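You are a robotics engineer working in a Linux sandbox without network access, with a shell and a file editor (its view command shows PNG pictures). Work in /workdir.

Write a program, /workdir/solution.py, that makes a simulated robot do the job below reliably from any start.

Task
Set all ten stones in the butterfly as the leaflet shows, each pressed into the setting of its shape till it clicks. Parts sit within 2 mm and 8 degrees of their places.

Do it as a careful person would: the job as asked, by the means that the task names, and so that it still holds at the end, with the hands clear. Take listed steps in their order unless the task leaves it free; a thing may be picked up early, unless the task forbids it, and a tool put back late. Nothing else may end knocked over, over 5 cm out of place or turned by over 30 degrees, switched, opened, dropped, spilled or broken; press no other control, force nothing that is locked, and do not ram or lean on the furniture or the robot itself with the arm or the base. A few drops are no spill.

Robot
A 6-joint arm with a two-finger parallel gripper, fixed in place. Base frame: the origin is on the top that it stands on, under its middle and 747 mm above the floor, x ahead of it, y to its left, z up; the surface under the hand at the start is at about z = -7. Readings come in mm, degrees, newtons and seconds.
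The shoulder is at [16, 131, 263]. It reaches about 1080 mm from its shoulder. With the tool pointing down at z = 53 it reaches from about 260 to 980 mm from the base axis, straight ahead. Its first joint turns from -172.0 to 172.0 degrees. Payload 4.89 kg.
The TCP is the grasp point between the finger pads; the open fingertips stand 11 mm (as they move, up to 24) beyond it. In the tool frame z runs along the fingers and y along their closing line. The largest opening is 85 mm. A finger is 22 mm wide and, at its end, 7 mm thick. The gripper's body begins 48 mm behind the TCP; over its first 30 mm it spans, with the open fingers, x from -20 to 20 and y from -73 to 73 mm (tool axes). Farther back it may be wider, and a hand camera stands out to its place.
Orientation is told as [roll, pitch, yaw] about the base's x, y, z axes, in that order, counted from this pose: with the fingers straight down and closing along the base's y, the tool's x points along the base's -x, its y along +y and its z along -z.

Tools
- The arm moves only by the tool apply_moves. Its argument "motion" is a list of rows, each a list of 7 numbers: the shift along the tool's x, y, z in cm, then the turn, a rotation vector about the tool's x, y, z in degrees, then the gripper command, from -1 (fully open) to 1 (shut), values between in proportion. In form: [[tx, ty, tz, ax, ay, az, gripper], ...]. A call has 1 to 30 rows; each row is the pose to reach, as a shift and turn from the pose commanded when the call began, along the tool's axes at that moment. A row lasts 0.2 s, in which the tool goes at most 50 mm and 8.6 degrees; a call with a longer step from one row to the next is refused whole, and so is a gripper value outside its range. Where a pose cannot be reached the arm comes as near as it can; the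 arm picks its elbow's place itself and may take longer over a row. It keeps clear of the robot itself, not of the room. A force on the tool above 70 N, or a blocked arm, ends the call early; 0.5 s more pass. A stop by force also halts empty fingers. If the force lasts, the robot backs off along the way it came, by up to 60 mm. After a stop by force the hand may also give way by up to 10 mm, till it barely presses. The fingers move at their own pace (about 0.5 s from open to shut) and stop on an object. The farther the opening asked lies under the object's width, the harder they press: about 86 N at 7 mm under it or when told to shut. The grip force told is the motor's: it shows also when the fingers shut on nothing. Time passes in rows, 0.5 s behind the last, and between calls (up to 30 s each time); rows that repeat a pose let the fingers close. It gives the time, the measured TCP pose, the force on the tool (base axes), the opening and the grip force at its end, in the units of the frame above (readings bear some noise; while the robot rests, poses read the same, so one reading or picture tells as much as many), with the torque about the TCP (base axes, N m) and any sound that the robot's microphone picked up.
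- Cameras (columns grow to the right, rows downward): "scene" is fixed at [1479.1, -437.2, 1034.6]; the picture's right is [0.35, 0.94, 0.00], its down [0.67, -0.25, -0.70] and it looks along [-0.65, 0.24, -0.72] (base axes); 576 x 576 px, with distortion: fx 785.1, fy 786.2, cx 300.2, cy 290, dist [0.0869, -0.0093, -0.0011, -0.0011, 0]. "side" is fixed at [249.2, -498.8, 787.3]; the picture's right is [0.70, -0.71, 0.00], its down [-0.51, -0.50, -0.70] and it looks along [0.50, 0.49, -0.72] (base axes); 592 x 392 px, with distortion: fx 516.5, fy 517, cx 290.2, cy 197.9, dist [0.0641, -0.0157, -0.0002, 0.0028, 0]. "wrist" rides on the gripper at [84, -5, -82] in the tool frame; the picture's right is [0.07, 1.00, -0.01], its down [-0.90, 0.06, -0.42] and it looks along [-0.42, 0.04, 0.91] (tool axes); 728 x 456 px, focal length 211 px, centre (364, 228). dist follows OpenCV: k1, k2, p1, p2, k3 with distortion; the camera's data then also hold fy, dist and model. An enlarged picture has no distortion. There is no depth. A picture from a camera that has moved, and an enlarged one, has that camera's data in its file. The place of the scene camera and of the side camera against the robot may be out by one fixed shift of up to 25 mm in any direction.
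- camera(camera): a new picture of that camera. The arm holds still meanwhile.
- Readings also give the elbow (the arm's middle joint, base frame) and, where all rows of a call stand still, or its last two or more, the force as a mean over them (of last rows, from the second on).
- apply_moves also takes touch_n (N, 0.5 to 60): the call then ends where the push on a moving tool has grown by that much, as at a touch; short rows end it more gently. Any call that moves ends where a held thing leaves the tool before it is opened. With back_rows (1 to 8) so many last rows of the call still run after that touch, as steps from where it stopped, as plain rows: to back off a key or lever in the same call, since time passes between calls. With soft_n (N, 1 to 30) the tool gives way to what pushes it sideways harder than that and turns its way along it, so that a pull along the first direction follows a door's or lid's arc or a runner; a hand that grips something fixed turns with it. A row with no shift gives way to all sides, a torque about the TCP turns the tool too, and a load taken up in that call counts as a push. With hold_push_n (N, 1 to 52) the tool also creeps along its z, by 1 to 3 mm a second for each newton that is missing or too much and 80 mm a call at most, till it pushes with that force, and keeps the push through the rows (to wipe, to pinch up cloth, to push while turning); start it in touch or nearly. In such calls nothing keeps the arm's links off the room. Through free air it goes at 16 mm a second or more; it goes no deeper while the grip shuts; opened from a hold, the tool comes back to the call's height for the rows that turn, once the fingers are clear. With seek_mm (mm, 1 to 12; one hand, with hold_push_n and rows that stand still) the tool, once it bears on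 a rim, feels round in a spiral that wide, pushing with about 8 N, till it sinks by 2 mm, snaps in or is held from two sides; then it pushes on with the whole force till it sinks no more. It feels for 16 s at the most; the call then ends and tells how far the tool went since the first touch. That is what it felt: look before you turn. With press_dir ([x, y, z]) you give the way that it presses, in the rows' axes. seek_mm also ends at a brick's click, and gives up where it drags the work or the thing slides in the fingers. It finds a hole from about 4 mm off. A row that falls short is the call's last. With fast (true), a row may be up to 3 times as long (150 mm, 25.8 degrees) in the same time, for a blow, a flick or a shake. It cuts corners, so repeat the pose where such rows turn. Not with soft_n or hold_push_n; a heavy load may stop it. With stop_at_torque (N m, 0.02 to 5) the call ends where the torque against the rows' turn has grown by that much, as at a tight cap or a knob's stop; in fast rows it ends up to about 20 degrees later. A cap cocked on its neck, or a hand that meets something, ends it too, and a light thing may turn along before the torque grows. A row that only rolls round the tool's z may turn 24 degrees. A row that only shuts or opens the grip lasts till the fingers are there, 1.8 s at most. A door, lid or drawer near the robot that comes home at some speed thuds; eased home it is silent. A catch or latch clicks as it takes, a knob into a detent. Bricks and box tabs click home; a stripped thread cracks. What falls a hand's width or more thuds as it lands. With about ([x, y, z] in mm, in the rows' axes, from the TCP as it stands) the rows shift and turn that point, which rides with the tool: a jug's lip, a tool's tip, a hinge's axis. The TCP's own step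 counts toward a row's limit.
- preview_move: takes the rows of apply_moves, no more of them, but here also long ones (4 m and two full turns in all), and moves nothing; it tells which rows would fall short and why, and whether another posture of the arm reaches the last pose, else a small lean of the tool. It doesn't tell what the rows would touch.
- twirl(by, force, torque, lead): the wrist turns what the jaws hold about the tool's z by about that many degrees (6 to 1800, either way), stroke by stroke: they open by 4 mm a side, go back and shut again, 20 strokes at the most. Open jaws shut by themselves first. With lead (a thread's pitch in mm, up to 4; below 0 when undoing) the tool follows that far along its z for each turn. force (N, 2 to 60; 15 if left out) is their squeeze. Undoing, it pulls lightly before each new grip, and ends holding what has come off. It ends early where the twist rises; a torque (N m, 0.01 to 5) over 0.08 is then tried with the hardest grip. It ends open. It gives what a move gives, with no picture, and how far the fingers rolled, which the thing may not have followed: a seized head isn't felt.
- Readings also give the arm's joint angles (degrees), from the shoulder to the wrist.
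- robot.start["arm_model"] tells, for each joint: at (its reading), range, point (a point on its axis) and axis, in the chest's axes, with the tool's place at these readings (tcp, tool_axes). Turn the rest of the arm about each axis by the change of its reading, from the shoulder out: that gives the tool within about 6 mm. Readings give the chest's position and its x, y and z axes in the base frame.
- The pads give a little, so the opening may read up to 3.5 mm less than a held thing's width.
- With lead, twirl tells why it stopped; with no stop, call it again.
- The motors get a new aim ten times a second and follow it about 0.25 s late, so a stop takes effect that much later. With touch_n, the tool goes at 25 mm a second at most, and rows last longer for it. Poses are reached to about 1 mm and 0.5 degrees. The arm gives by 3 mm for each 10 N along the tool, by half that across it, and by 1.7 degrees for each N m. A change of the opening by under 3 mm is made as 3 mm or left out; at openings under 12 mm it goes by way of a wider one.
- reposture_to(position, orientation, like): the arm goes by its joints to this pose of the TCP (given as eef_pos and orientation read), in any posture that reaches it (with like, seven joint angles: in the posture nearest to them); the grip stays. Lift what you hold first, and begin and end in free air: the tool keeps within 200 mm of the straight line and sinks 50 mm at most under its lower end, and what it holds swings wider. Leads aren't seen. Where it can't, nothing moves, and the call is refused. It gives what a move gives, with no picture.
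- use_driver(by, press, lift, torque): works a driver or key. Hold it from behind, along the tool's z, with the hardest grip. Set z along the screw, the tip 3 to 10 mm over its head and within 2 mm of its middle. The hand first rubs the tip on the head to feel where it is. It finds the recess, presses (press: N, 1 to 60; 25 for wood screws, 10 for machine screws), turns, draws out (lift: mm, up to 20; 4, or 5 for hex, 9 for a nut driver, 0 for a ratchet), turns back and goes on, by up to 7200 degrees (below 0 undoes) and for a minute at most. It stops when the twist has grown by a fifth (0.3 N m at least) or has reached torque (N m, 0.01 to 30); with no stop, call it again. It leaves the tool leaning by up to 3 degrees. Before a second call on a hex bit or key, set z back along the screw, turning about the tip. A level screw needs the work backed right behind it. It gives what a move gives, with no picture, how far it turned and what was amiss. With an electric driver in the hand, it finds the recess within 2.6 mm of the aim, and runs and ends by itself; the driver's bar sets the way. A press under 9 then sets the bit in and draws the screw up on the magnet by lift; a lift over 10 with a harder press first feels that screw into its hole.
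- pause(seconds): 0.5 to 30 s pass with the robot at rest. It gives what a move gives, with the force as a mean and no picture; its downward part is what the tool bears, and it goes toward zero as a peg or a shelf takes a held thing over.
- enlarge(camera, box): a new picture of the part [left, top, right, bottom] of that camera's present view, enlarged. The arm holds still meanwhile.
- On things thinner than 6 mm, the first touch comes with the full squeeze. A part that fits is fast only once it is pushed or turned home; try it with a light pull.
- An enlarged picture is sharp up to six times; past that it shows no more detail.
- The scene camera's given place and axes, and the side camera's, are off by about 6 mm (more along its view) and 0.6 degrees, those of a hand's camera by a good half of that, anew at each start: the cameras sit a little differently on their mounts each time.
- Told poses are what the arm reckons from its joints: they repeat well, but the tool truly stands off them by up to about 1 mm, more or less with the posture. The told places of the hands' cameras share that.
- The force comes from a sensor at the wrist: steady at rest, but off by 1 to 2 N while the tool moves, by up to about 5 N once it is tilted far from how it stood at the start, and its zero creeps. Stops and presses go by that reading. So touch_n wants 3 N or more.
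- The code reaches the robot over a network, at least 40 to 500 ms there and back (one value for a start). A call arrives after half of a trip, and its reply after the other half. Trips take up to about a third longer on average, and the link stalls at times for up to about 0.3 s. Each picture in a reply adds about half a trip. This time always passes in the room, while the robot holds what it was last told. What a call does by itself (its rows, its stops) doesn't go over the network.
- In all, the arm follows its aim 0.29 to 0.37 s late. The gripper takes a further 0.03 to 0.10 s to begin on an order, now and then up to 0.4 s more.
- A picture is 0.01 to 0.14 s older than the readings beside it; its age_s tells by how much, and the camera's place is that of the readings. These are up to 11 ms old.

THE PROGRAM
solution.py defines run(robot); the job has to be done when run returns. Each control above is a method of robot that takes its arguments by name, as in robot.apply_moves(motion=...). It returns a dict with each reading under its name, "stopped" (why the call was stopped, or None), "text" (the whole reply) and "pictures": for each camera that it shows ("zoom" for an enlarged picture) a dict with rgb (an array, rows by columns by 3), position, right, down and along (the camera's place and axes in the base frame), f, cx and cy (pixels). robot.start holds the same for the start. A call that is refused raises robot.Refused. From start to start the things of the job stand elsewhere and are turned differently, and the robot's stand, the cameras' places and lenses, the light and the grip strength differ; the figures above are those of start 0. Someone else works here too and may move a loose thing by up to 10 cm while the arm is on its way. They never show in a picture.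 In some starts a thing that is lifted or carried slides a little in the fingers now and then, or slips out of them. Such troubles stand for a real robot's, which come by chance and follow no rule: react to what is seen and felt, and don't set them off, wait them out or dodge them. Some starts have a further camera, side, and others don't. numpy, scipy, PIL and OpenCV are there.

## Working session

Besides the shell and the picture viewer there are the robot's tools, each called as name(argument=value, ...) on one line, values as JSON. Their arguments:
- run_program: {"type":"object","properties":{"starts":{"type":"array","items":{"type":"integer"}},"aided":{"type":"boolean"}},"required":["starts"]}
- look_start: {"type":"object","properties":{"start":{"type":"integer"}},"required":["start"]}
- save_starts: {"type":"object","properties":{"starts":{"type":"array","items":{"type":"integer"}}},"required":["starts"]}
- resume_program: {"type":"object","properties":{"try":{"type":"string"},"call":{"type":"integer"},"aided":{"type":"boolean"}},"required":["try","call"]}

Start 0 reads:
clock: 0.0
eef_pos: [498.4, 289.1, 327.1]
orientation: [0.0, 0.0, 0.0]
wrist_force: [0.0, 0.0, 0.0]
ft_torque: [0.0, 0.0, 0.0]
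gripper_width: 85.2
gripper_force: 0.0
joint angles: [18.6, 4.6, 0.0, 102.9, 107.5, 90.0, 18.6]
elbow: [90.0, 17.1, 687.0]
chest position: [0.1, 0.2, 263.3]
chest axes: [[1.0, 0.0, 0.0], [0.0, 1.0, 0.0], [0.0, 0.0, 1.0]]
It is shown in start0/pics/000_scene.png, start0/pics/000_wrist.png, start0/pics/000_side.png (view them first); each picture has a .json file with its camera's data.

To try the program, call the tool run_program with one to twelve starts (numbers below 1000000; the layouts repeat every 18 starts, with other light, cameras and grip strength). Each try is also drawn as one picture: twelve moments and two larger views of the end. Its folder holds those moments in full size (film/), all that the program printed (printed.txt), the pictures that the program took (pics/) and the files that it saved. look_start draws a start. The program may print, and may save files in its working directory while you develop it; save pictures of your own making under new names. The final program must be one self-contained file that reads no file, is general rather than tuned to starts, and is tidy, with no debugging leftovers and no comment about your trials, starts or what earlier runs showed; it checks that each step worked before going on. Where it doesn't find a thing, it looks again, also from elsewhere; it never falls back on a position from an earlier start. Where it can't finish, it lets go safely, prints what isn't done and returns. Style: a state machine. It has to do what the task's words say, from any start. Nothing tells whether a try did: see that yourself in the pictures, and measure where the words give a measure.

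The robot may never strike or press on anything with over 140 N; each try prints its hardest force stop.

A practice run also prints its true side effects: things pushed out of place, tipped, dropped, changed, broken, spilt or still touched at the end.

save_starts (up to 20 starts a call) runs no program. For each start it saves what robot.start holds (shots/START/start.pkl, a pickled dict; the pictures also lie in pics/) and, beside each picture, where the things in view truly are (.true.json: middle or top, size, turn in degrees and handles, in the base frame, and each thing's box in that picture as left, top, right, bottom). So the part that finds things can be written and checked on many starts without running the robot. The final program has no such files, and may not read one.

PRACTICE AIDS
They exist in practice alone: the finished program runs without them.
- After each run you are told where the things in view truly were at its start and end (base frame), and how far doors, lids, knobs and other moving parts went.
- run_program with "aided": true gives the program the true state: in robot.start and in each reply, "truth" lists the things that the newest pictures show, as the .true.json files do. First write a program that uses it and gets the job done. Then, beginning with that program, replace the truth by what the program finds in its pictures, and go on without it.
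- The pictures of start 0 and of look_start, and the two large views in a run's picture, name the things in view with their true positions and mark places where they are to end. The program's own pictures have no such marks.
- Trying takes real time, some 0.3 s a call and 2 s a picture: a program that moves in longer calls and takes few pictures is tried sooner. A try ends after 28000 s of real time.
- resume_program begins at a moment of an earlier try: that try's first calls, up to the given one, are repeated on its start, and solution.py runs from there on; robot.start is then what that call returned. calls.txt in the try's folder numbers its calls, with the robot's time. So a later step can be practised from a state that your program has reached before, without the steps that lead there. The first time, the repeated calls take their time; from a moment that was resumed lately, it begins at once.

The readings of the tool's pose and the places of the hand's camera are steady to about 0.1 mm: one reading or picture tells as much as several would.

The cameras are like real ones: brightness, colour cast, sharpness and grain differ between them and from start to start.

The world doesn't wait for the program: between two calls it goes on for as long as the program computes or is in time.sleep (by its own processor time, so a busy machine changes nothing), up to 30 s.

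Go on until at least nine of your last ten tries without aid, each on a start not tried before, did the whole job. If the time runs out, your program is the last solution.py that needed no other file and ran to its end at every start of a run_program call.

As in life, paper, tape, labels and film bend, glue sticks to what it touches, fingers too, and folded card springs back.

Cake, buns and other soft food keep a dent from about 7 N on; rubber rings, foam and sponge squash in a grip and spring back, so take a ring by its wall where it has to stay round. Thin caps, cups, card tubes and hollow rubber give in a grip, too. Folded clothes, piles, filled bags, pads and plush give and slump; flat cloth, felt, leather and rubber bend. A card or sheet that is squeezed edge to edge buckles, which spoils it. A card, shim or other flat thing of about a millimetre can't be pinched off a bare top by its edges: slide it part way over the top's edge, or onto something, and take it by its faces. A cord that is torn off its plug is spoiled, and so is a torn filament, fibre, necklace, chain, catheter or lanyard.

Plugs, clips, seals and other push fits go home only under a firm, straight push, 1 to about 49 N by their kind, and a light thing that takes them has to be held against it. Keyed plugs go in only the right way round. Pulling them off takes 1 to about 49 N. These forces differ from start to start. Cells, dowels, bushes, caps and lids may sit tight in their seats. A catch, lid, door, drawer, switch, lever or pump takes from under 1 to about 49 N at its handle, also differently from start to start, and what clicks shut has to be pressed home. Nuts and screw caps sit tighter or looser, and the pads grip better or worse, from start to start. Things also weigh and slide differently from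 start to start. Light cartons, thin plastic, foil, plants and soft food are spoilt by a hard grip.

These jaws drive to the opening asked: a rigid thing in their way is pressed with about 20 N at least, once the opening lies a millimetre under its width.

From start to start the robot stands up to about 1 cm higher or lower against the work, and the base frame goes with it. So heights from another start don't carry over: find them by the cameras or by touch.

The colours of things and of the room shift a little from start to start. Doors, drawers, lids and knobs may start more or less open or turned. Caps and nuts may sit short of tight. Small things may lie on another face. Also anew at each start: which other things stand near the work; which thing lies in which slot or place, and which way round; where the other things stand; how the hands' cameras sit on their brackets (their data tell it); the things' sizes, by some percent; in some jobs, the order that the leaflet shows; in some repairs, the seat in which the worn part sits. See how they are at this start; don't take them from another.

```bash
cd /workdir && ls -laR . | head -50 && for f in start0/pics/*.json; do echo $f; cat $f; echo; done; nproc; python3 -c "import cv2, scipy, numpy; print(cv2.__version__, scipy.__version__, numpy.__version__)"
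```

```text
.:
total 16
drwxr-xr-x  4 agent agent 4096 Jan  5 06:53 .
drwxr-xr-x 22 root  root  4096 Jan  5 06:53 ..
drwxr-xr-x  2 agent agent 4096 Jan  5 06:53 pics
drwxr-xr-x  3 agent agent 4096 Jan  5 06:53 start0

./pics:
total 8
drwxr-xr-x 2 agent agent 4096 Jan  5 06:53 .
drwxr-xr-x 4 agent agent 4096 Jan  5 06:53 ..

./start0:
total 12
drwxr-xr-x 3 agent agent 4096 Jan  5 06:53 .
drwxr-xr-x 4 agent agent 4096 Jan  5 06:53 ..
drwxr-xr-x 2 agent agent 4096 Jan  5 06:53 pics

./start0/pics:
total 1340
drwxr-xr-x 2 agent agent   4096 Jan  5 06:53 .
drwxr-xr-x 3 agent agent   4096 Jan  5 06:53 ..
-rw-r--r-- 1 agent agent    276 Jan  1  1970 000_scene.json
-rw-r--r-- 1 agent agent 498203 Jan  1  1970 000_scene.png
-rw-r--r-- 1 agent agent    271 Jan  1  1970 000_side.json
-rw-r--r-- 1 agent agent 355040 Jan  1  1970 000_side.png
-rw-r--r-- 1 agent agent    191 Jan  1  1970 000_wrist.json
-rw-r--r-- 1 agent agent 494576 Jan  1  1970 000_wrist.png
start0/pics/000_scene.json
{"position": [1479.1, -437.2, 1034.6], "right": [0.3484, 0.9374, 0.0], "down": [0.672, -0.2497, -0.6972], "along": [-0.6535, 0.2429, -0.7169], "f": 785.1, "cx": 300.2, "cy": 290.0, "fy": 786.2, "dist": [0.0869, -0.0093, -0.0011, -0.0011, 0], "model": "radial", "age_s": 0.048}
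start0/pics/000_side.json
{"position": [249.2, -498.8, 787.3], "right": [0.7034, -0.7108, 0.0], "down": [-0.509, -0.5037, -0.698], "along": [0.4962, 0.491, -0.7161], "f": 516.5, "cx": 290.2, "cy": 197.9, "fy": 517.0, "dist": [0.0641, -0.0157, -0.0002, 0.0028, 0], "model": "radial", "age_s": 0.07}
start0/pics/000_wrist.json
{"position": [414.1, 283.8, 409.3], "right": [-0.0688, 0.9976, 0.0053], "down": [0.903, 0.06, 0.4255], "along": [0.4242, 0.034, -0.9049], "f": 211.1, "cx": 364.0, "cy": 228.0, "age_s": 0.029}
2
4.12.0 1.16.1 2.3.5
```

View /workdir/start0/pics/000_scene.png

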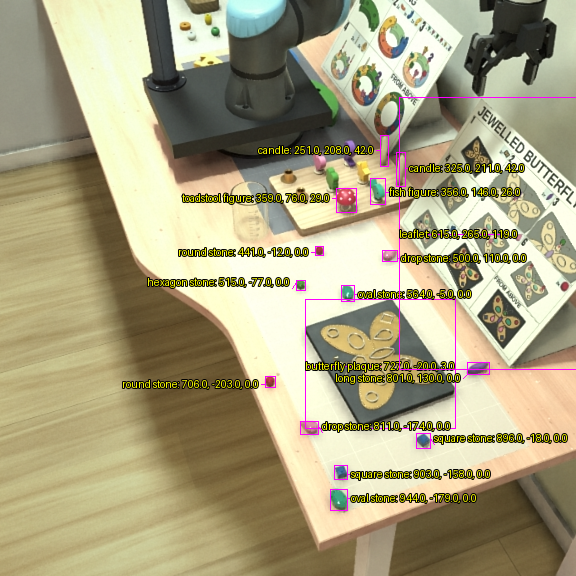

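View /workdir/start0/pics/000_wrist.png

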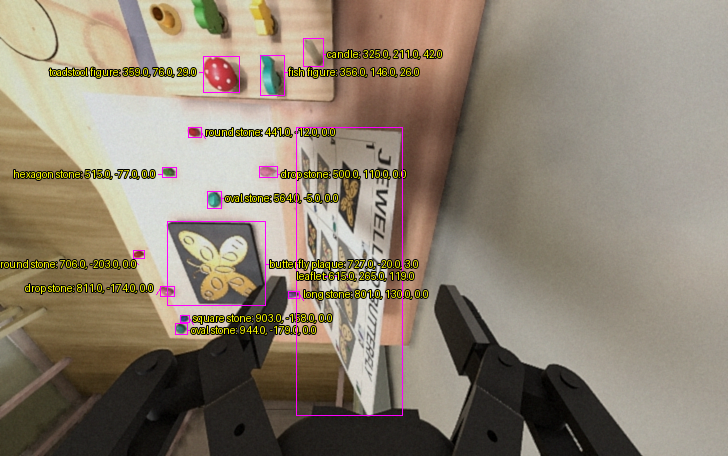

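View /workdir/start0/pics/000_side.png

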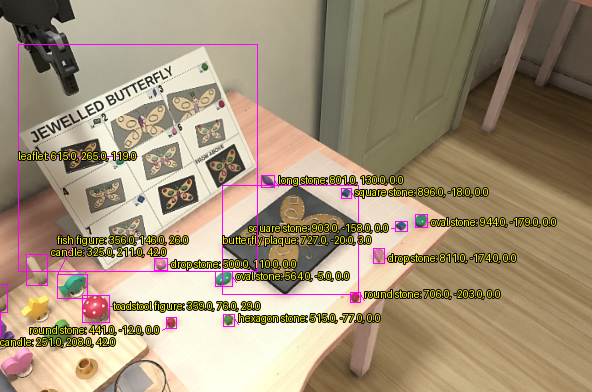

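save_starts(starts=[0,1,2,3,4,5,6,7,8,9,10,11,12,13,14,15,16,17])

```text
shots/0: start.pkl, pics/000_scene.true.json, pics/000_wrist.true.json, pics/000_side.true.json
shots/1: start.pkl, pics/000_scene.true.json, pics/000_wrist.true.json, pics/000_side.true.json
shots/2: start.pkl, pics/000_scene.true.json, pics/000_wrist.true.json, pics/000_side.true.json
shots/3: start.pkl, pics/000_scene.true.json, pics/000_wrist.true.json, pics/000_side.true.json
shots/4: start.pkl, pics/000_scene.true.json, pics/000_wrist.true.json, pics/000_side.true.json
shots/5: start.pkl, pics/000_scene.true.json, pics/000_wrist.true.json, pics/000_side.true.json
shots/6: start.pkl, pics/000_scene.true.json, pics/000_wrist.true.json, pics/000_side.true.json
shots/7: start.pkl, pics/000_scene.true.json, pics/000_wrist.true.json, pics/000_side.true.json
shots/8: start.pkl, pics/000_scene.true.json, pics/000_wrist.true.json, pics/000_side.true.json
shots/9: start.pkl, pics/000_scene.true.json, pics/000_wrist.true.json, pics/000_side.true.json
shots/10: start.pkl, pics/000_scene.true.json, pics/000_wrist.true.json, pics/000_side.true.json
shots/11: start.pkl, pics/000_scene.true.json, pics/000_wrist.true.json, pics/000_side.true.json
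shots/12: start.pkl, pics/000_scene.true.json, pics/000_wrist.true.json, pics/000_side.true.json
shots/13: start.pkl, pics/000_scene.true.json, pics/000_wrist.true.json, pics/000_side.true.json
shots/14: start.pkl, pics/000_scene.true.json, pics/000_wrist.true.json, pics/000_side.true.json
shots/15: start.pkl, pics/000_scene.true.json, pics/000_wrist.true.json, pics/000_side.true.json
shots/16: start.pkl, pics/000_scene.true.json, pics/000_wrist.true.json, pics/000_side.true.json
shots/17: start.pkl, pics/000_scene.true.json, pics/000_wrist.true.json, pics/000_side.true.json
```

```bash
cd /workdir && ls -la shots/0 shots/0/pics; cat shots/0/pics/000_scene.true.json; python3 -c "
import pickle
d=pickle.load(open('shots/0/start.pkl','rb'))
for k,v in d.items():
    if k=='pictures':
        for c,p in v.items():
            print(c,{a:(b.shape if hasattr(b,'shape') and a=='rgb' else b) for a,b in p.items()})
    else: print(k,repr(v))
"
```

```text
shots/0:
total 2640
drwxr-xr-x  3 agent agent    4096 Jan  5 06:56 .
drwxr-xr-x 20 agent agent    4096 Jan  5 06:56 ..
drwxr-xr-x  2 agent agent    4096 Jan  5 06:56 pics
-rw-r--r--  1 agent agent 2690690 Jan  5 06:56 start.pkl

shots/0/pics:
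total 1352
drwxr-xr-x 2 agent agent   4096 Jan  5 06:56 .
drwxr-xr-x 3 agent agent   4096 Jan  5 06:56 ..
-rw-r--r-- 1 agent agent    276 Jan  1  1970 000_scene.json
-rw-r--r-- 1 agent agent 496748 Jan  1  1970 000_scene.png
-rw-r--r-- 1 agent agent   2671 Jan  1  1970 000_scene.true.json
-rw-r--r-- 1 agent agent    271 Jan  1  1970 000_side.json
-rw-r--r-- 1 agent agent 345237 Jan  1  1970 000_side.png
-rw-r--r-- 1 agent agent   2663 Jan  1  1970 000_side.true.json
-rw-r--r-- 1 agent agent    191 Jan  1  1970 000_wrist.json
-rw-r--r-- 1 agent agent 501530 Jan  1  1970 000_wrist.png
-rw-r--r-- 1 agent agent   2608 Jan  1  1970 000_wrist.true.json
{"time_s": 0.0, "things": [{"name": "butterfly plaque", "centre": [727.0, -20.0, 3.0], "size": [222.0, 172.0, 21.0], "yaw": -177.0, "tilt": 0, "foot_top_z": [-7.0, 14.0], "box": [305, 299, 455, 428]}, {"name": "long stone", "centre": [801.0, 130.0, 0.0], "size": [15.0, 40.0, 14.0], "yaw": -180.0, "tilt": 0, "foot_top_z": [-7.0, 7.0], "box": [467, 362, 489, 374]}, {"name": "hexagon stone", "centre": [515.0, -77.0, 0.0], "size": [18.0, 16.0, 14.0], "yaw": 95.0, "tilt": 0, "foot_top_z": [-7.0, 7.0], "box": [296, 280, 305, 290]}, {"name": "oval stone", "centre": [944.0, -179.0, 0.0], "size": [32.0, 22.0, 14.0], "yaw": -170.0, "tilt": 0, "foot_top_z": [-7.0, 7.0], "box": [330, 489, 347, 510]}, {"name": "oval stone", "centre": [564.0, -5.0, 0.0], "size": [32.0, 22.0, 14.0], "yaw": -10.0, "tilt": 0, "foot_top_z": [-7.0, 7.0], "box": [341, 285, 354, 301]}, {"name": "drop stone", "centre": [811.0, -174.0, 0.0], "size": [20.0, 30.0, 14.0], "yaw": 134.0, "tilt": 0, "foot_top_z": [-7.0, 7.0], "box": [300, 421, 318, 434]}, {"name": "drop stone", "centre": [500.0, 110.0, 0.0], "size": [20.0, 30.0, 14.0], "yaw": 4.0, "tilt": 0, "foot_top_z": [-7.0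, 7.0], "box": [382, 250, 397, 261]}, {"name": "round stone", "centre": [441.0, -12.0, 0.0], "size": [16.0, 16.0, 14.0], "yaw": -83.0, "tilt": 0, "foot_top_z": [-7.0, 7.0], "box": [315, 246, 323, 255]}, {"name": "round stone", "centre": [706.0, -203.0, 0.0], "size": [16.0, 16.0, 14.0], "yaw": 107.0, "tilt": 0, "foot_top_z": [-7.0, 7.0], "box": [265, 376, 275, 387]}, {"name": "square stone", "centre": [896.0, -18.0, 0.0], "size": [21.0, 21.0, 14.0], "yaw": 149.0, "tilt": 0, "foot_top_z": [-7.0, 7.0], "box": [416, 433, 430, 448]}, {"name": "square stone", "centre": [903.0, -158.0, 0.0], "size": [21.0, 21.0, 14.0], "yaw": -48.0, "tilt": 0, "foot_top_z": [-7.0, 7.0], "box": [334, 465, 347, 479]}, {"name": "leaflet", "centre": [615.0, 265.0, 119.0], "size": [397.0, 182.0, 251.0], "yaw": 2.0, "tilt": 0, "foot_top_z": [-7.0, 244.0], "box": [399, 97, 602, 369]}, {"name": "candle", "centre": [325.0, 211.0, 42.0], "size": [13.0, 13.0, 87.0], "yaw": 2.0, "tilt": 0, "foot_top_z": [-2.0, 85.0], "box": [396, 152, 405, 186]}, {"name": "fish figure", "centre": [356.0, 146.0, 26.0], "size": [44.0, 23.0, 54.0], "yaw": 2.0, "tilt": 0, "foot_top_z": [-1.0, 53.0], "box": [370, 178, 385, 204]}, {"name": "toadstool figure", "centre": [359.0, 76.0, 29.0], "size": [41.0, 41.0, 60.0], "yaw": 2.0, "tilt": 0, "foot_top_z": [-1.0, 59.0], "box": [336, 188, 356, 212]}, {"name": "candle", "centre": [251.0, 208.0, 42.0], "size": [13.0, 13.0, 87.0], "yaw": 2.0, "tilt": 0, "foot_top_z": [-2.0, 85.0], "box": [380, 135, 388, 166]}]}stopped None
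text 'clock: 0.0\neef_pos: [498.4, 289.1, 327.1]\norientation: [0.0, 0.0, 0.0]\nwrist_force: [0.0, 0.0, 0.0]\nft_torque: [0.0, 0.0, 0.0]\ngripper_width: 85.2\ngripper_force: 0.0\njoint angles: [18.6, 4.6, 0.0, 102.9, 107.5, 90.0, 18.6]\nelbow: [90.0, 17.1, 687.0]\nchest position: [0.1, 0.2, 263.3]\nchest axes: [[1.0, 0.0, 0.0], [0.0, 1.0, 0.0], [0.0, 0.0, 1.0]]'
clock 0.0
eef_pos [498.4, 289.1, 327.1]
orientation [0.0, 0.0, 0.0]
wrist_force [0.0, 0.0, 0.0]
ft_torque [0.0, 0.0, 0.0]
gripper_width 85.2
gripper_force 0.0
joint angles [18.6, 4.6, 0.0, 102.9, 107.5, 90.0, 18.6]
elbow [90.0, 17.1, 687.0]
chest position [0.1, 0.2, 263.3]
chest axes [[1.0, 0.0, 0.0], [0.0, 1.0, 0.0], [0.0, 0.0, 1.0]]
scene {'position': array([1479.1, -437.2, 1034.6]), 'right': array([0.3484, 0.9374, 0.    ]), 'down': array([ 0.672 , -0.2497, -0.6972]), 'along': array([-0.6535,  0.2429, -0.7169]), 'f': 785.1, 'cx': 300.2, 'cy': 290.0, 'fy': 786.2, 'dist': array([ 0.0869, -0.0093, -0.0011, -0.0011,  0.    ]), 'model': 'radial', 'age_s': 0.048, 'rgb': (576, 576, 3)}
wrist {'position': array([414.1, 283.8, 409.3]), 'right': array([-0.0688,  0.9976,  0.0053]), 'down': array([0.903 , 0.06  , 0.4255]), 'along': array([ 0.4242,  0.034 , -0.9049]), 'f': 211.1, 'cx': 364.0, 'cy': 228.0, 'age_s': 0.029, 'rgb': (456, 728, 3)}
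side {'position': array([ 249.2, -498.8,  787.3]), 'right': array([ 0.7034, -0.7108,  0.    ]), 'down': array([-0.509 , -0.5037, -0.698 ]), 'along': array([ 0.4962,  0.491 , -0.7161]), 'f': 516.5, 'cx': 290.2, 'cy': 197.9, 'fy': 517.0, 'dist': array([ 0.0641, -0.0157, -0.0002,  0.0028,  0.    ]), 'model': 'radial', 'age_s': 0.07, 'rgb': (392, 592, 3)}
arm_model {'at': [18.61, 4.59, 0.0, 102.88, 107.46, 90.0, 18.61], 'range': [[-170.0, 170.0], [-95.0, 112.0], [0.0, 0.0], [2.0, 164.0], [-66.0, 273.0], [-170.0, 170.0], [-175.0, 175.0]], 'point': [[60.0, 0.0, 0.0], [16.0, 130.8, 0.0], [16.0, 130.8, 0.0], [90.0, 17.5, 423.7], [444.4, 136.8, 306.0], [403.8, 257.2, 306.0], [498.6, 289.1, 206.0]], 'axis': [[0.0, 0.0, 1.0], [-0.3191, 0.9477, 0.0], [0.0, 0.0, 0.0], [-0.3191, 0.9477, 0.0], [0.3191, -0.9477, 0.0], [-0.9477, -0.3191, 0.0], [0.0, 0.0, -1.0]], 'slides': [False, False, False, False, False, False, False], 'tcp': [498.6, 289.1, 64.0], 'tool_axes': [[-1.0, 0.0001, 0.0], [0.0001, 1.0, 0.0], [0.0, 0.0, -1.0]]}
```

```bash
cd /workdir && mkdir -p dev && python3 -c "
import pickle, json, numpy as np, cv2
ims=[];w=[]
for s in range(18):
    d=pickle.load(open(f'shots/{s}/start.pkl','rb'))
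    print(s,d['eef_pos'],d['orientation'],d['joint angles'],d['chest position'])
    for c,p in d['pictures'].items():
        print('   ',c,p['position'],p['along'],p['f'],p['rgb'].shape, p.get('dist'))
    seen={}
    for c in d['pictures']:
        for t in json.load(open(f'shots/{s}/pics/000_{c}.true.json'))['things']:
            seen[(t['name'],tuple(t['centre']))]=t
    for t in seen.values(): print('      ',t['name'],t['centre'],t['size'],t['yaw'],t['tilt'],t['foot_top_z'])
    ims.append(cv2.resize(d['pictures']['scene']['rgb'],(576,576)))
    w.append(cv2.resize(d['pictures']['wrist']['rgb'],(728,456)))
for k in range(3):
    m=np.vstack([np.hstack(ims[6*k+i*3:6*k+i*3+3]) for i in range(2)])
    cv2.imwrite(f'dev/scenes{k}.png',m[:,:,::-1])
" > dev/all.txt; grep -v -E 'stone' dev/all.txt | cut -c1-150 | head -150
```

```text
0 [498.4, 289.1, 327.1] [0.0, 0.0, 0.0] [18.6, 4.6, 0.0, 102.9, 107.5, 90.0, 18.6] [0.1, 0.2, 263.3]
    scene [1479.1 -437.2 1034.6] [-0.6535  0.2429 -0.7169] 785.1 (576, 576, 3) [ 0.0869 -0.0093 -0.0011 -0.0011  0.    ]
    wrist [414.1 283.8 409.3] [ 0.4242  0.034  -0.9049] 211.1 (456, 728, 3) None
    side [ 249.2 -498.8  787.3] [ 0.4962  0.491  -0.7161] 516.5 (392, 592, 3) [ 0.0641 -0.0157 -0.0002  0.0028  0.    ]
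       butterfly plaque [727.0, -20.0, 3.0] [222.0, 172.0, 21.0] -177.0 0 [-7.0, 14.0]
       leaflet [615.0, 265.0, 119.0] [397.0, 182.0, 251.0] 2.0 0 [-7.0, 244.0]
       candle [325.0, 211.0, 42.0] [13.0, 13.0, 87.0] 2.0 0 [-2.0, 85.0]
       fish figure [356.0, 146.0, 26.0] [44.0, 23.0, 54.0] 2.0 0 [-1.0, 53.0]
       toadstool figure [359.0, 76.0, 29.0] [41.0, 41.0, 60.0] 2.0 0 [-1.0, 59.0]
       candle [251.0, 208.0, 42.0] [13.0, 13.0, 87.0] 2.0 0 [-2.0, 85.0]
1 [591.1, 13.8, 285.7] [0.0, 0.0, 0.0] [-13.1, 7.4, 0.0, 106.1, 113.6, 90.0, -13.1] [-0.1, -0.1, 263.0]
    scene [1245.5 -273.3  728.3] [-0.7118  0.2053 -0.6717] 512.2 (576, 576, 3) [ 0.0798 -0.01    0.0016 -0.0005  0.    ]
    wrist [514.2  12.8 367.2] [ 0.3922  0.068  -0.9174] 232.4 (456, 728, 3) None
    side [  45.9 -393.   750.3] [ 0.6091  0.3642 -0.7045] 524.5 (392, 592, 3) [ 0.073  -0.0094 -0.0019 -0.0004  0.    ]
       butterfly plaque [642.0, 63.0, 6.0] [221.0, 171.0, 21.0] 10.0 0 [-4.0, 16.0]
       candle cup [351.0, 34.0, 17.0] [30.0, 30.0, 31.0] 45.0 0 [2.0, 33.0]
       lab beaker [377.0, -139.0, 43.0] [75.0, 71.0, 95.0] -97.0 0 [-4.0, 91.0]
       toadstool figure [349.0, 120.0, 28.0] [37.0, 37.0, 53.0] 45.0 0 [2.0, 55.0]
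       leaflet [549.0, 321.0, 124.0] [405.0, 186.0, 256.0] -4.0 0 [-4.0, 252.0]
       clover figure [307.0, 79.0, 29.0] [32.0, 21.0, 55.0] 45.0 0 [2.0, 57.0]
2 [421.7, 346.2, 290.9] [0.0, 0.1, 0.0] [28.2, 3.0, 0.0, 110.1, 113.1, 90.0, 28.2] [-0.1, -0.0, 263.1]
    scene [1.2343e+03 6.0000e-01 8.1220e+02] [-0.6409  0.0859 -0.7628] 519.4 (576, 576, 3) [ 0.0327 -0.0082  0.0003  0.0023  0.    ]
    wrist [338.5 352.5 375.5] [ 0.4077  0.0167 -0.9129] 238.0 (456, 728, 3) None
    side [ 273.7 -296.9  812. ] [ 0.5328  0.347  -0.7718] 461.8 (392, 592, 3) [ 0.1    -0.0291  0.0007 -0.      0.    ]
       butterfly plaque [658.0, 191.0, 7.0] [212.0, 164.0, 20.0] 28.0 0 [-2.0, 17.0]
       toadstool figure [402.0, 266.0, 30.0] [37.0, 37.0, 53.0] 50.0 0 [3.0, 56.0]
       fish figure [354.0, 305.0, 27.0] [39.0, 21.0, 48.0] 50.0 0 [3.0, 51.0]
       candle [293.0, 323.0, 41.0] [11.0, 11.0, 77.0] 50.0 0 [2.0, 79.0]
       pen pot [317.0, 442.0, 47.0] [80.0, 80.0, 98.0] 87.0 0 [-2.0, 96.0]
       clover figure [364.0, 221.0, 31.0] [32.0, 21.0, 55.0] 50.0 0 [3.0, 58.0]
3 [-250.7, 469.4, 248.2] [-0.1, 0.0, 0.0] [109.7, 13.8, 0.0, 104.4, 118.1, 90.0, 109.7] [0.1, 0.0, 263.1]
    scene [ 326.2 1241.   611.1] [-0.3629 -0.7064 -0.6077] 593.3 (576, 576, 3) [ 0.0835 -0.0265 -0.0009 -0.0001  0.    ]
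    wrist [-326.8  465.   331.3] [ 0.4784 -0.0402 -0.8772] 199.8 (456, 728, 3) None
    side [241.3  55.6 610. ] [-0.2778  0.7132 -0.6436] 499.5 (392, 592, 3) [ 0.055  -0.0123  0.0006 -0.0005  0.    ]
       butterfly plaque [-17.0, 646.0, 1.0] [209.0, 162.0, 20.0] -1.0 0 [-9.0, 11.0]
       candle [-196.0, 350.0, 36.0] [12.0, 12.0, 81.0] 86.0 0 [-4.0, 77.0]
       fish figure [-133.0, 372.0, 22.0] [41.0, 22.0, 50.0] 86.0 0 [-3.0, 47.0]
       candle [-201.0, 281.0, 36.0] [12.0, 12.0, 81.0] 86.0 0 [-4.0, 77.0]
       star figure [-137.0, 311.0, 27.0] [41.0, 22.0, 61.0] 86.0 0 [-3.0, 58.0]
       toadstool figure [-68.0, 368.0, 25.0] [39.0, 39.0, 56.0] 86.0 0 [-3.0, 53.0]
4 [561.3, -96.3, 327.7] [0.0, 0.0, 0.0] [-26.1, 2.5, 0.0, 104.9, 107.5, 90.0, -26.1] [-0.1, 0.0, 262.9]
    scene [1349.9 -735.6  798.4] [-0.5612  0.6184 -0.5501] 792.9 (576, 576, 3) [ 0.0354 -0.0013  0.0015  0.0005  0.    ]
    wrist [477.  -92.1 410.4] [ 0.4818  0.021  -0.8761] 230.9 (456, 728, 3) None
    side [ -10.4 -231.3  613.3] [ 0.7523  0.2817 -0.5956] 498.3 (392, 592, 3) [ 0.092  -0.0029 -0.0011 -0.0002  0.    ]
       butterfly plaque [666.0, 141.0, 1.0] [236.0, 183.0, 22.0] -12.0 0 [-10.0, 12.0]
       lab beaker [422.0, 96.0, 38.0] [75.0, 71.0, 95.0] 70.0 0 [-10.0, 85.0]
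       toadstool figure [320.0, 116.0, 26.0] [41.0, 41.0, 59.0] -1.0 0 [-4.0, 55.0]
5 [433.9, -50.9, 255.9] [-0.1, 0.0, 0.0] [-28.5, -13.1, 0.0, 130.3, 117.3, 90.0, -28.5] [0.1, 0.1, 263.1]
    scene [1564.  -471.7  949.8] [-0.7157  0.292  -0.6345] 804.3 (576, 576, 3) [ 0.0172 -0.004  -0.0009 -0.0007  0.    ]
    wrist [355.  -45.2 338.1] [ 0.4067 -0.0126 -0.9135] 234.0 (456, 728, 3) None
    side [  28.5 -827.2  949.6] [ 0.5287  0.556  -0.6413] 519.3 (392, 592, 3) [ 0.1    -0.0101 -0.0009 -0.      0.    ]
       butterfly plaque [689.0, -28.0, 9.0] [218.0, 168.0, 20.0] 167.0 0 [-1.0, 19.0]
       toadstool figure [404.0, 72.0, 31.0] [37.0, 37.0, 53.0] 17.0 0 [4.0, 57.0]
       candle cup [367.0, -4.0, 20.0] [30.0, 30.0, 31.0] 17.0 0 [4.0, 35.0]
       clover figure [349.0, 55.0, 31.0] [32.0, 21.0, 55.0] 17.0 0 [4.0, 59.0]
       candle cup [311.0, -21.0, 20.0] [30.0, 30.0, 31.0] 17.0 0 [4.0, 35.0]
       heart figure [293.0, 38.0, 30.0] [37.0, 21.0, 53.0] 17.0 0 [4.0, 57.0]
6 [584.7, 52.8, 292.1] [0.1, 0.1, 0.0] [-9.0, 6.6, 0.0, 106.0, 112.5, 90.0, -9.0] [0.2, 0.1, 263.1]
    scene [1230.1 -344.1  601.3] [-0.6932  0.384  -0.6099] 550.6 (576, 576, 3) [0.046  0.0057 0.0004 0.001  0.    ]
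    wrist [505.7  57.8 374.4] [ 0.4159 -0.0021 -0.9094] 216.4 (456, 728, 3) None
    side [ 133.7 -391.1  601. ] [ 0.6303  0.4672 -0.6201] 442.3 (392, 592, 3) [ 0.0513 -0.0065  0.0011  0.0006  0.    ]
       butterfly plaque [670.0, 75.0, 8.0] [238.0, 184.0, 22.0] 14.0 0 [-3.0, 19.0]
       toadstool figure [364.0, 105.0, 31.0] [40.0, 40.0, 57.0] 7.0 0 [3.0, 60.0]
       fish figure [355.0, 172.0, 28.0] [42.0, 22.0, 51.0] 7.0 0 [3.0, 54.0]
       clover figure [301.0, 97.0, 32.0] [35.0, 22.0, 59.0] 7.0 0 [3.0, 62.0]
       leaflet [639.0, 384.0, 136.0] [441.0, 202.0, 278.0] -1.0 0 [-3.0, 275.0]
       candle cup [310.0, 31.0, 19.0] [32.0, 32.0, 33.0] 7.0 0 [3.0, 36.0]
7 [631.7, -41.8, 234.2] [0.0, 0.0, 0.0] [-17.7, 16.1, 0.0, 103.9, 119.9, 90.0, -17.7] [0.1, 0.0, 263.0]
    scene [1253.  -471.  1020.9] [-0.5583  0.3742 -0.7404] 785.1 (576, 576, 3) [ 0.0496 -0.0164  0.0011  0.0022  0.    ]
    wrist [551.9 -44.9 317.4] [ 0.4054  0.0662 -0.9117] 200.2 (456, 728, 3) None
    side [156.7 317.  772.8] [ 0.5129 -0.2767 -0.8127] 472.8 (392, 592, 3) [ 0.0992 -0.0162 -0.0003 -0.0011  0.    ]
       butterfly plaque [649.0, 143.0, 3.0] [235.0, 182.0, 22.0] 175.0 0 [-7.0, 14.0]
       resin bottle [308.0, -109.0, 43.0] [34.0, 34.0, 100.0] 96.0 0 [-7.0, 93.0]
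8 [453.9, -289.6, 323.1] [0.0, 0.0, 0.0] [-52.2, -0.3, 0.0, 108.6, 108.3, 90.0, -52.2] [0.1, 0.2, 262.9]
    scene [1162.1 -487.7  571.5] [-0.6435  0.55   -0.5323] 535.9 (576, 576, 3) [ 0.0184 -0.0273  0.0009 -0.0012  0.    ]
    wrist [ 374.2 -294.7  404. ] [ 0.4466  0.0568 -0.8929] 239.3 (456, 728, 3) None
    side [  39.5 -304.3  570.1] [ 0.7539  0.3434 -0.5601] 484.5 (392, 592, 3) [ 0.1    -0.0428 -0.0005  0.0008  0.    ]
       butterfly plaque [650.0, 94.0, 4.0] [226.0, 174.0, 21.0] 8.0 0 [-6.0, 15.0]
       resin bottle [300.0, -176.0, 44.0] [34.0, 34.0, 100.0] -12.0 0 [-6.0, 94.0]
9 [463.6, 353.3, 271.2] [-0.1, 0.0, 0.0] [26.7, 8.9, 0.0, 106.7, 115.6, 90.0, 26.8] [0.0, 0.2, 263.0]
    scene [  65.5 -347.2  617.9] [ 0.6589  0.4212 -0.6233] 493.3 (576, 576, 3) [ 0.0189  0.0078 -0.0016  0.0012  0.    ]
    wrist [387.7 356.3 351. ] [ 0.4467 -0.0451 -0.8936] 221.2 (456, 728, 3) None
    side [1222.3 -358.6  619.7] [-0.6679  0.4831 -0.5661] 524.5 (392, 592, 3) [ 0.0419 -0.0205 -0.      0.0006  0.    ]
       butterfly plaque [632.0, 137.0, 11.0] [235.0, 182.0, 22.0] 10.0 0 [0.0, 22.0]
       resin bottle [391.0, 187.0, 50.0] [34.0, 34.0, 100.0] -16.0 0 [0.0, 100.0]
       leaflet [693.0, 404.0, 127.0] [403.0, 185.0, 255.0] 8.0 0 [0.0, 255.0]
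       candle [261.0, 290.0, 47.0] [12.0, 12.0, 84.0] 2.0 0 [5.0, 89.0]
       fish figure [290.0, 228.0, 32.0] [42.0, 22.0, 52.0] 2.0 0 [6.0, 58.0]
       toadstool figure [293.0, 161.0, 35.0] [40.0, 40.0, 58.0] 2.0 0 [6.0, 64.0]
10 [513.5, -62.5, 270.8] [0.0, 0.0, 0.0] [-24.9, -1.8, 0.0, 118.3, 116.5, 90.0, -24.9] [0.1, -0.0, 263.0]
    scene [1258.  -259.1  690. ] [-0.7175  0.2053 -0.6656] 519.7 (576, 576, 3) [ 0.0647 -0.0374 -0.0006  0.0009  0.    ]
    wrist [434.3 -58.6 356.1] [ 0.3858 -0.0569 -0.9208] 210.7 (456, 728, 3) None
    side [ 699.3 -317.2  976.3] [-0.1651  0.2834 -0.9447] 491.5 (392, 592, 3) [ 0.06   -0.0222  0.0001 -0.0002  0.    ]
       butterfly plaque [606.0, 108.0, 8.0] [236.0, 182.0, 22.0] -20.0 0 [-3.0, 19.0]
       toadstool figure [301.0, 56.0, 30.0] [38.0, 38.0, 55.0] 1.0 0 [3.0, 57.0]
       lab beaker [319.0, -260.0, 44.0] [75.0, 71.0, 95.0] 35.0 0 [-3.0, 92.0]
       fish figure [299.0, 120.0, 27.0] [40.0, 21.0, 49.0] 1.0 0 [3.0, 52.0]
       candle cup [242.0, -9.0, 19.0] [31.0, 31.0, 32.0] 1.0 0 [3.0, 35.0]
       clover figure [241.0, 55.0, 31.0] [33.0, 21.0, 56.0] 1.0 0 [3.0, 59.0]
11 [324.0, -299.1, 278.3] [0.0, 0.1, 0.0] [-68.1, -11.1, 0.0, 125.2, 114.0, 90.1, -68.1] [0.1, -0.1, 263.0]
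    scene [ 645.8 -317.8  951.7] [ 0.1126  0.2749 -0.9549] 677.2 (576, 576, 3) [ 0.0492  0.0006 -0.0002  0.0001  0.    ]
    wrist [ 245.1 -297.4  358.5] [ 0.4369  0.0086 -0.8995] 196.3 (456, 728, 3) None
    side [1261.7 -331.4  618.1] [-0.7045  0.3081 -0.6393] 467.9 (392, 592, 3) [ 0.0547 -0.0202 -0.0002  0.0016  0.    ]
       butterfly plaque [714.0, -6.0, 7.0] [208.0, 161.0, 19.0] -3.0 0 [-3.0, 16.0]
       resin bottle [382.0, -82.0, 47.0] [34.0, 34.0, 100.0] 152.0 0 [-3.0, 97.0]
       candle cup [279.0, 21.0, 20.0] [32.0, 32.0, 33.0] -14.0 0 [3.0, 36.0]
       lab beaker [447.0, 31.0, 44.0] [75.0, 71.0, 95.0] -5.0 0 [-3.0, 92.0]
       candle cup [218.0, 36.0, 20.0] [32.0, 32.0, 33.0] -14.0 0 [3.0, 36.0]
       toadstool figure [356.0, 70.0, 32.0] [40.0, 40.0, 57.0] -14.0 0 [3.0, 60.0]
12 [533.2, 54.8, 285.3] [0.0, 0.1, -0.1] [-9.7, -0.1, 0.0, 114.2, 114.1, 90.0, -9.6] [0.1, -0.0, 263.1]
    scene [1139.5 -434.1  569.7] [-0.6142  0.5797 -0.5354] 780.8 (576, 576, 3) [ 0.08   -0.0152 -0.0007  0.0015  0.    ]
    wrist [451.7  55.9 365.6] [ 0.4774  0.0522 -0.8771] 212.2 (456, 728, 3) None
    side [  28.5 -284.8  569.2] [ 0.7414  0.3781 -0.5544] 519.3 (392, 592, 3) [ 0.0624 -0.01   -0.0002  0.0001  0.    ]
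       butterfly plaque [619.0, 82.0, 8.0] [211.0, 163.0, 20.0] 16.0 0 [-1.0, 18.0]
       toadstool figure [332.0, 80.0, 31.0] [37.0, 37.0, 54.0] 6.0 0 [4.0, 58.0]
       fish figure [326.0, 143.0, 29.0] [39.0, 21.0, 49.0] 6.0 0 [4.0, 53.0]
       clover figure [273.0, 74.0, 32.0] [33.0, 21.0, 56.0] 6.0 0 [4.0, 60.0]
       candle cup [280.0, 11.0, 20.0] [31.0, 31.0, 32.0] 6.0 0 [4.0, 36.0]
       candle [294.0, 200.0, 43.0] [11.0, 11.0, 79.0] 6.0 0 [3.0, 82.0]
13 [404.0, -198.9, 243.7] [-0.2, -0.1, 0.1] [-49.7, -8.9, 0.0, 129.1, 120.5, 90.1, -49.8] [-0.1, 0.1, 263.0]
    scene [ -82.8 -235.2  428.4] [ 0.9063  0.214  -0.3644] 490.6 (576, 576, 3) [ 0.0346  0.0008  0.0001 -0.0008  0.    ]
    wrist [ 318.2 -194.7  330.5] [ 0.4333  0.0067 -0.9012] 220.8 (456, 728, 3) None
    side [1055.4 -458.9  751.7] [-0.4598  0.4577 -0.761 ] 469.4 (392, 592, 3) [ 0.1    -0.0303  0.0004 -0.0012  0.    ]
       butterfly plaque [698.0, -16.0, 3.0] [215.0, 166.0, 20.0] 61.0 0 [-7.0, 13.0]
       lab beaker [310.0, -63.0, 40.0] [75.0, 71.0, 95.0] 116.0 0 [-7.0, 88.0]
       candle cup [281.0, 45.0, 16.0] [33.0, 33.0, 34.0] 2.0 0 [-1.0, 33.0]
       toadstool figure [343.0, 115.0, 28.0] [40.0, 40.0, 59.0] 2.0 0 [-1.0, 58.0]
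       candle cup [217.0, 43.0, 16.0] [33.0, 33.0, 34.0] 2.0 0 [-1.0, 33.0]
       clover figure [279.0, 113.0, 29.0] [36.0, 23.0, 60.0] 2.0 0 [-1.0, 59.0]
14 [457.3, -67.1, 284.3] [-0.1, 0.0, 0.3] [-29.0, -10.9, 0.0, 124.0, 113.2, 90.1, -29.2] [-0.1, 0.0, 263.0]
    scene [ -21.6 -238.   629.5] [ 0.7422  0.2224 -0.6322] 580.0 (576, 576, 3) [ 0.0856 -0.0166 -0.0007 -0.0009  0.    ]
    wrist [378.4 -67.4 370.8] [ 0.4453 -0.0228 -0.8951] 200.7 (456, 728, 3) None
    side [1103.  -254.6  802.6] [-0.5565  0.2881 -0.7793] 506.3 (392, 592, 3) [ 0.0676 -0.0114  0.0004 -0.0003  0.    ]
       butterfly plaque [630.0, 127.0, 6.0] [233.0, 180.0, 22.0] 11.0 0 [-5.0, 16.0]
       resin bottle [285.0, -48.0, 45.0] [34.0, 34.0, 100.0] -8.0 0 [-5.0, 95.0]
       toadstool figure [294.0, 160.0, 29.0] [39.0, 39.0, 56.0] -2.0 0 [1.0, 57.0]
       candle cup [230.0, 97.0, 17.0] [32.0, 32.0, 33.0] -2.0 0 [1.0, 33.0]
       clover figure [232.0, 162.0, 30.0] [34.0, 22.0, 58.0] -2.0 0 [1.0, 58.0]
       fish figure [296.0, 225.0, 26.0] [41.0, 22.0, 50.0] -2.0 0 [1.0, 51.0]
15 [424.1, -137.9, 336.1] [0.0, 0.0, 0.0] [-40.9, -15.7, 0.0, 119.6, 103.9, 90.0, -40.9] [0.1, 0.1, 263.2]
    scene [1079.7 -396.   771.4] [-0.516   0.4658 -0.7189] 614.4 (576, 576, 3) [ 0.0802 -0.0235 -0.0004 -0.0011  0.    ]
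    wrist [ 345.9 -141.5  416.6] [ 0.5072 -0.0451 -0.8606] 196.4 (456, 728, 3) None
    side [ 510.7 -334.   950.4] [ 0.1677  0.372  -0.9129] 448.2 (392, 592, 3) [ 0.0394 -0.0083 -0.0007 -0.0001  0.    ]
       butterfly plaque [584.0, 105.0, 2.0] [217.0, 167.0, 20.0] -7.0 0 [-8.0, 13.0]
       resin bottle [304.0, -176.0, 42.0] [34.0, 34.0, 100.0] 109.0 0 [-8.0, 92.0]
       candle cup [261.0, 92.0, 14.0] [30.0, 30.0, 31.0] 8.0 0 [-2.0, 29.0]
       toadstool figure [310.0, 161.0, 25.0] [37.0, 37.0, 53.0] 8.0 0 [-2.0, 51.0]
16 [476.6, 295.1, 250.2] [0.0, 0.0, 0.0] [20.1, 6.9, 0.0, 112.5, 119.4, 90.0, 20.0] [-0.1, 0.0, 262.9]
    scene [-308.9 -401.4  879.8] [ 0.7661  0.1986 -0.6113] 777.3 (576, 576, 3) [ 0.069  -0.019   0.0003 -0.      0.    ]
    wrist [393.6 295.5 336.5] [ 0.3664 -0.0394 -0.9297] 223.5 (456, 728, 3) None
```

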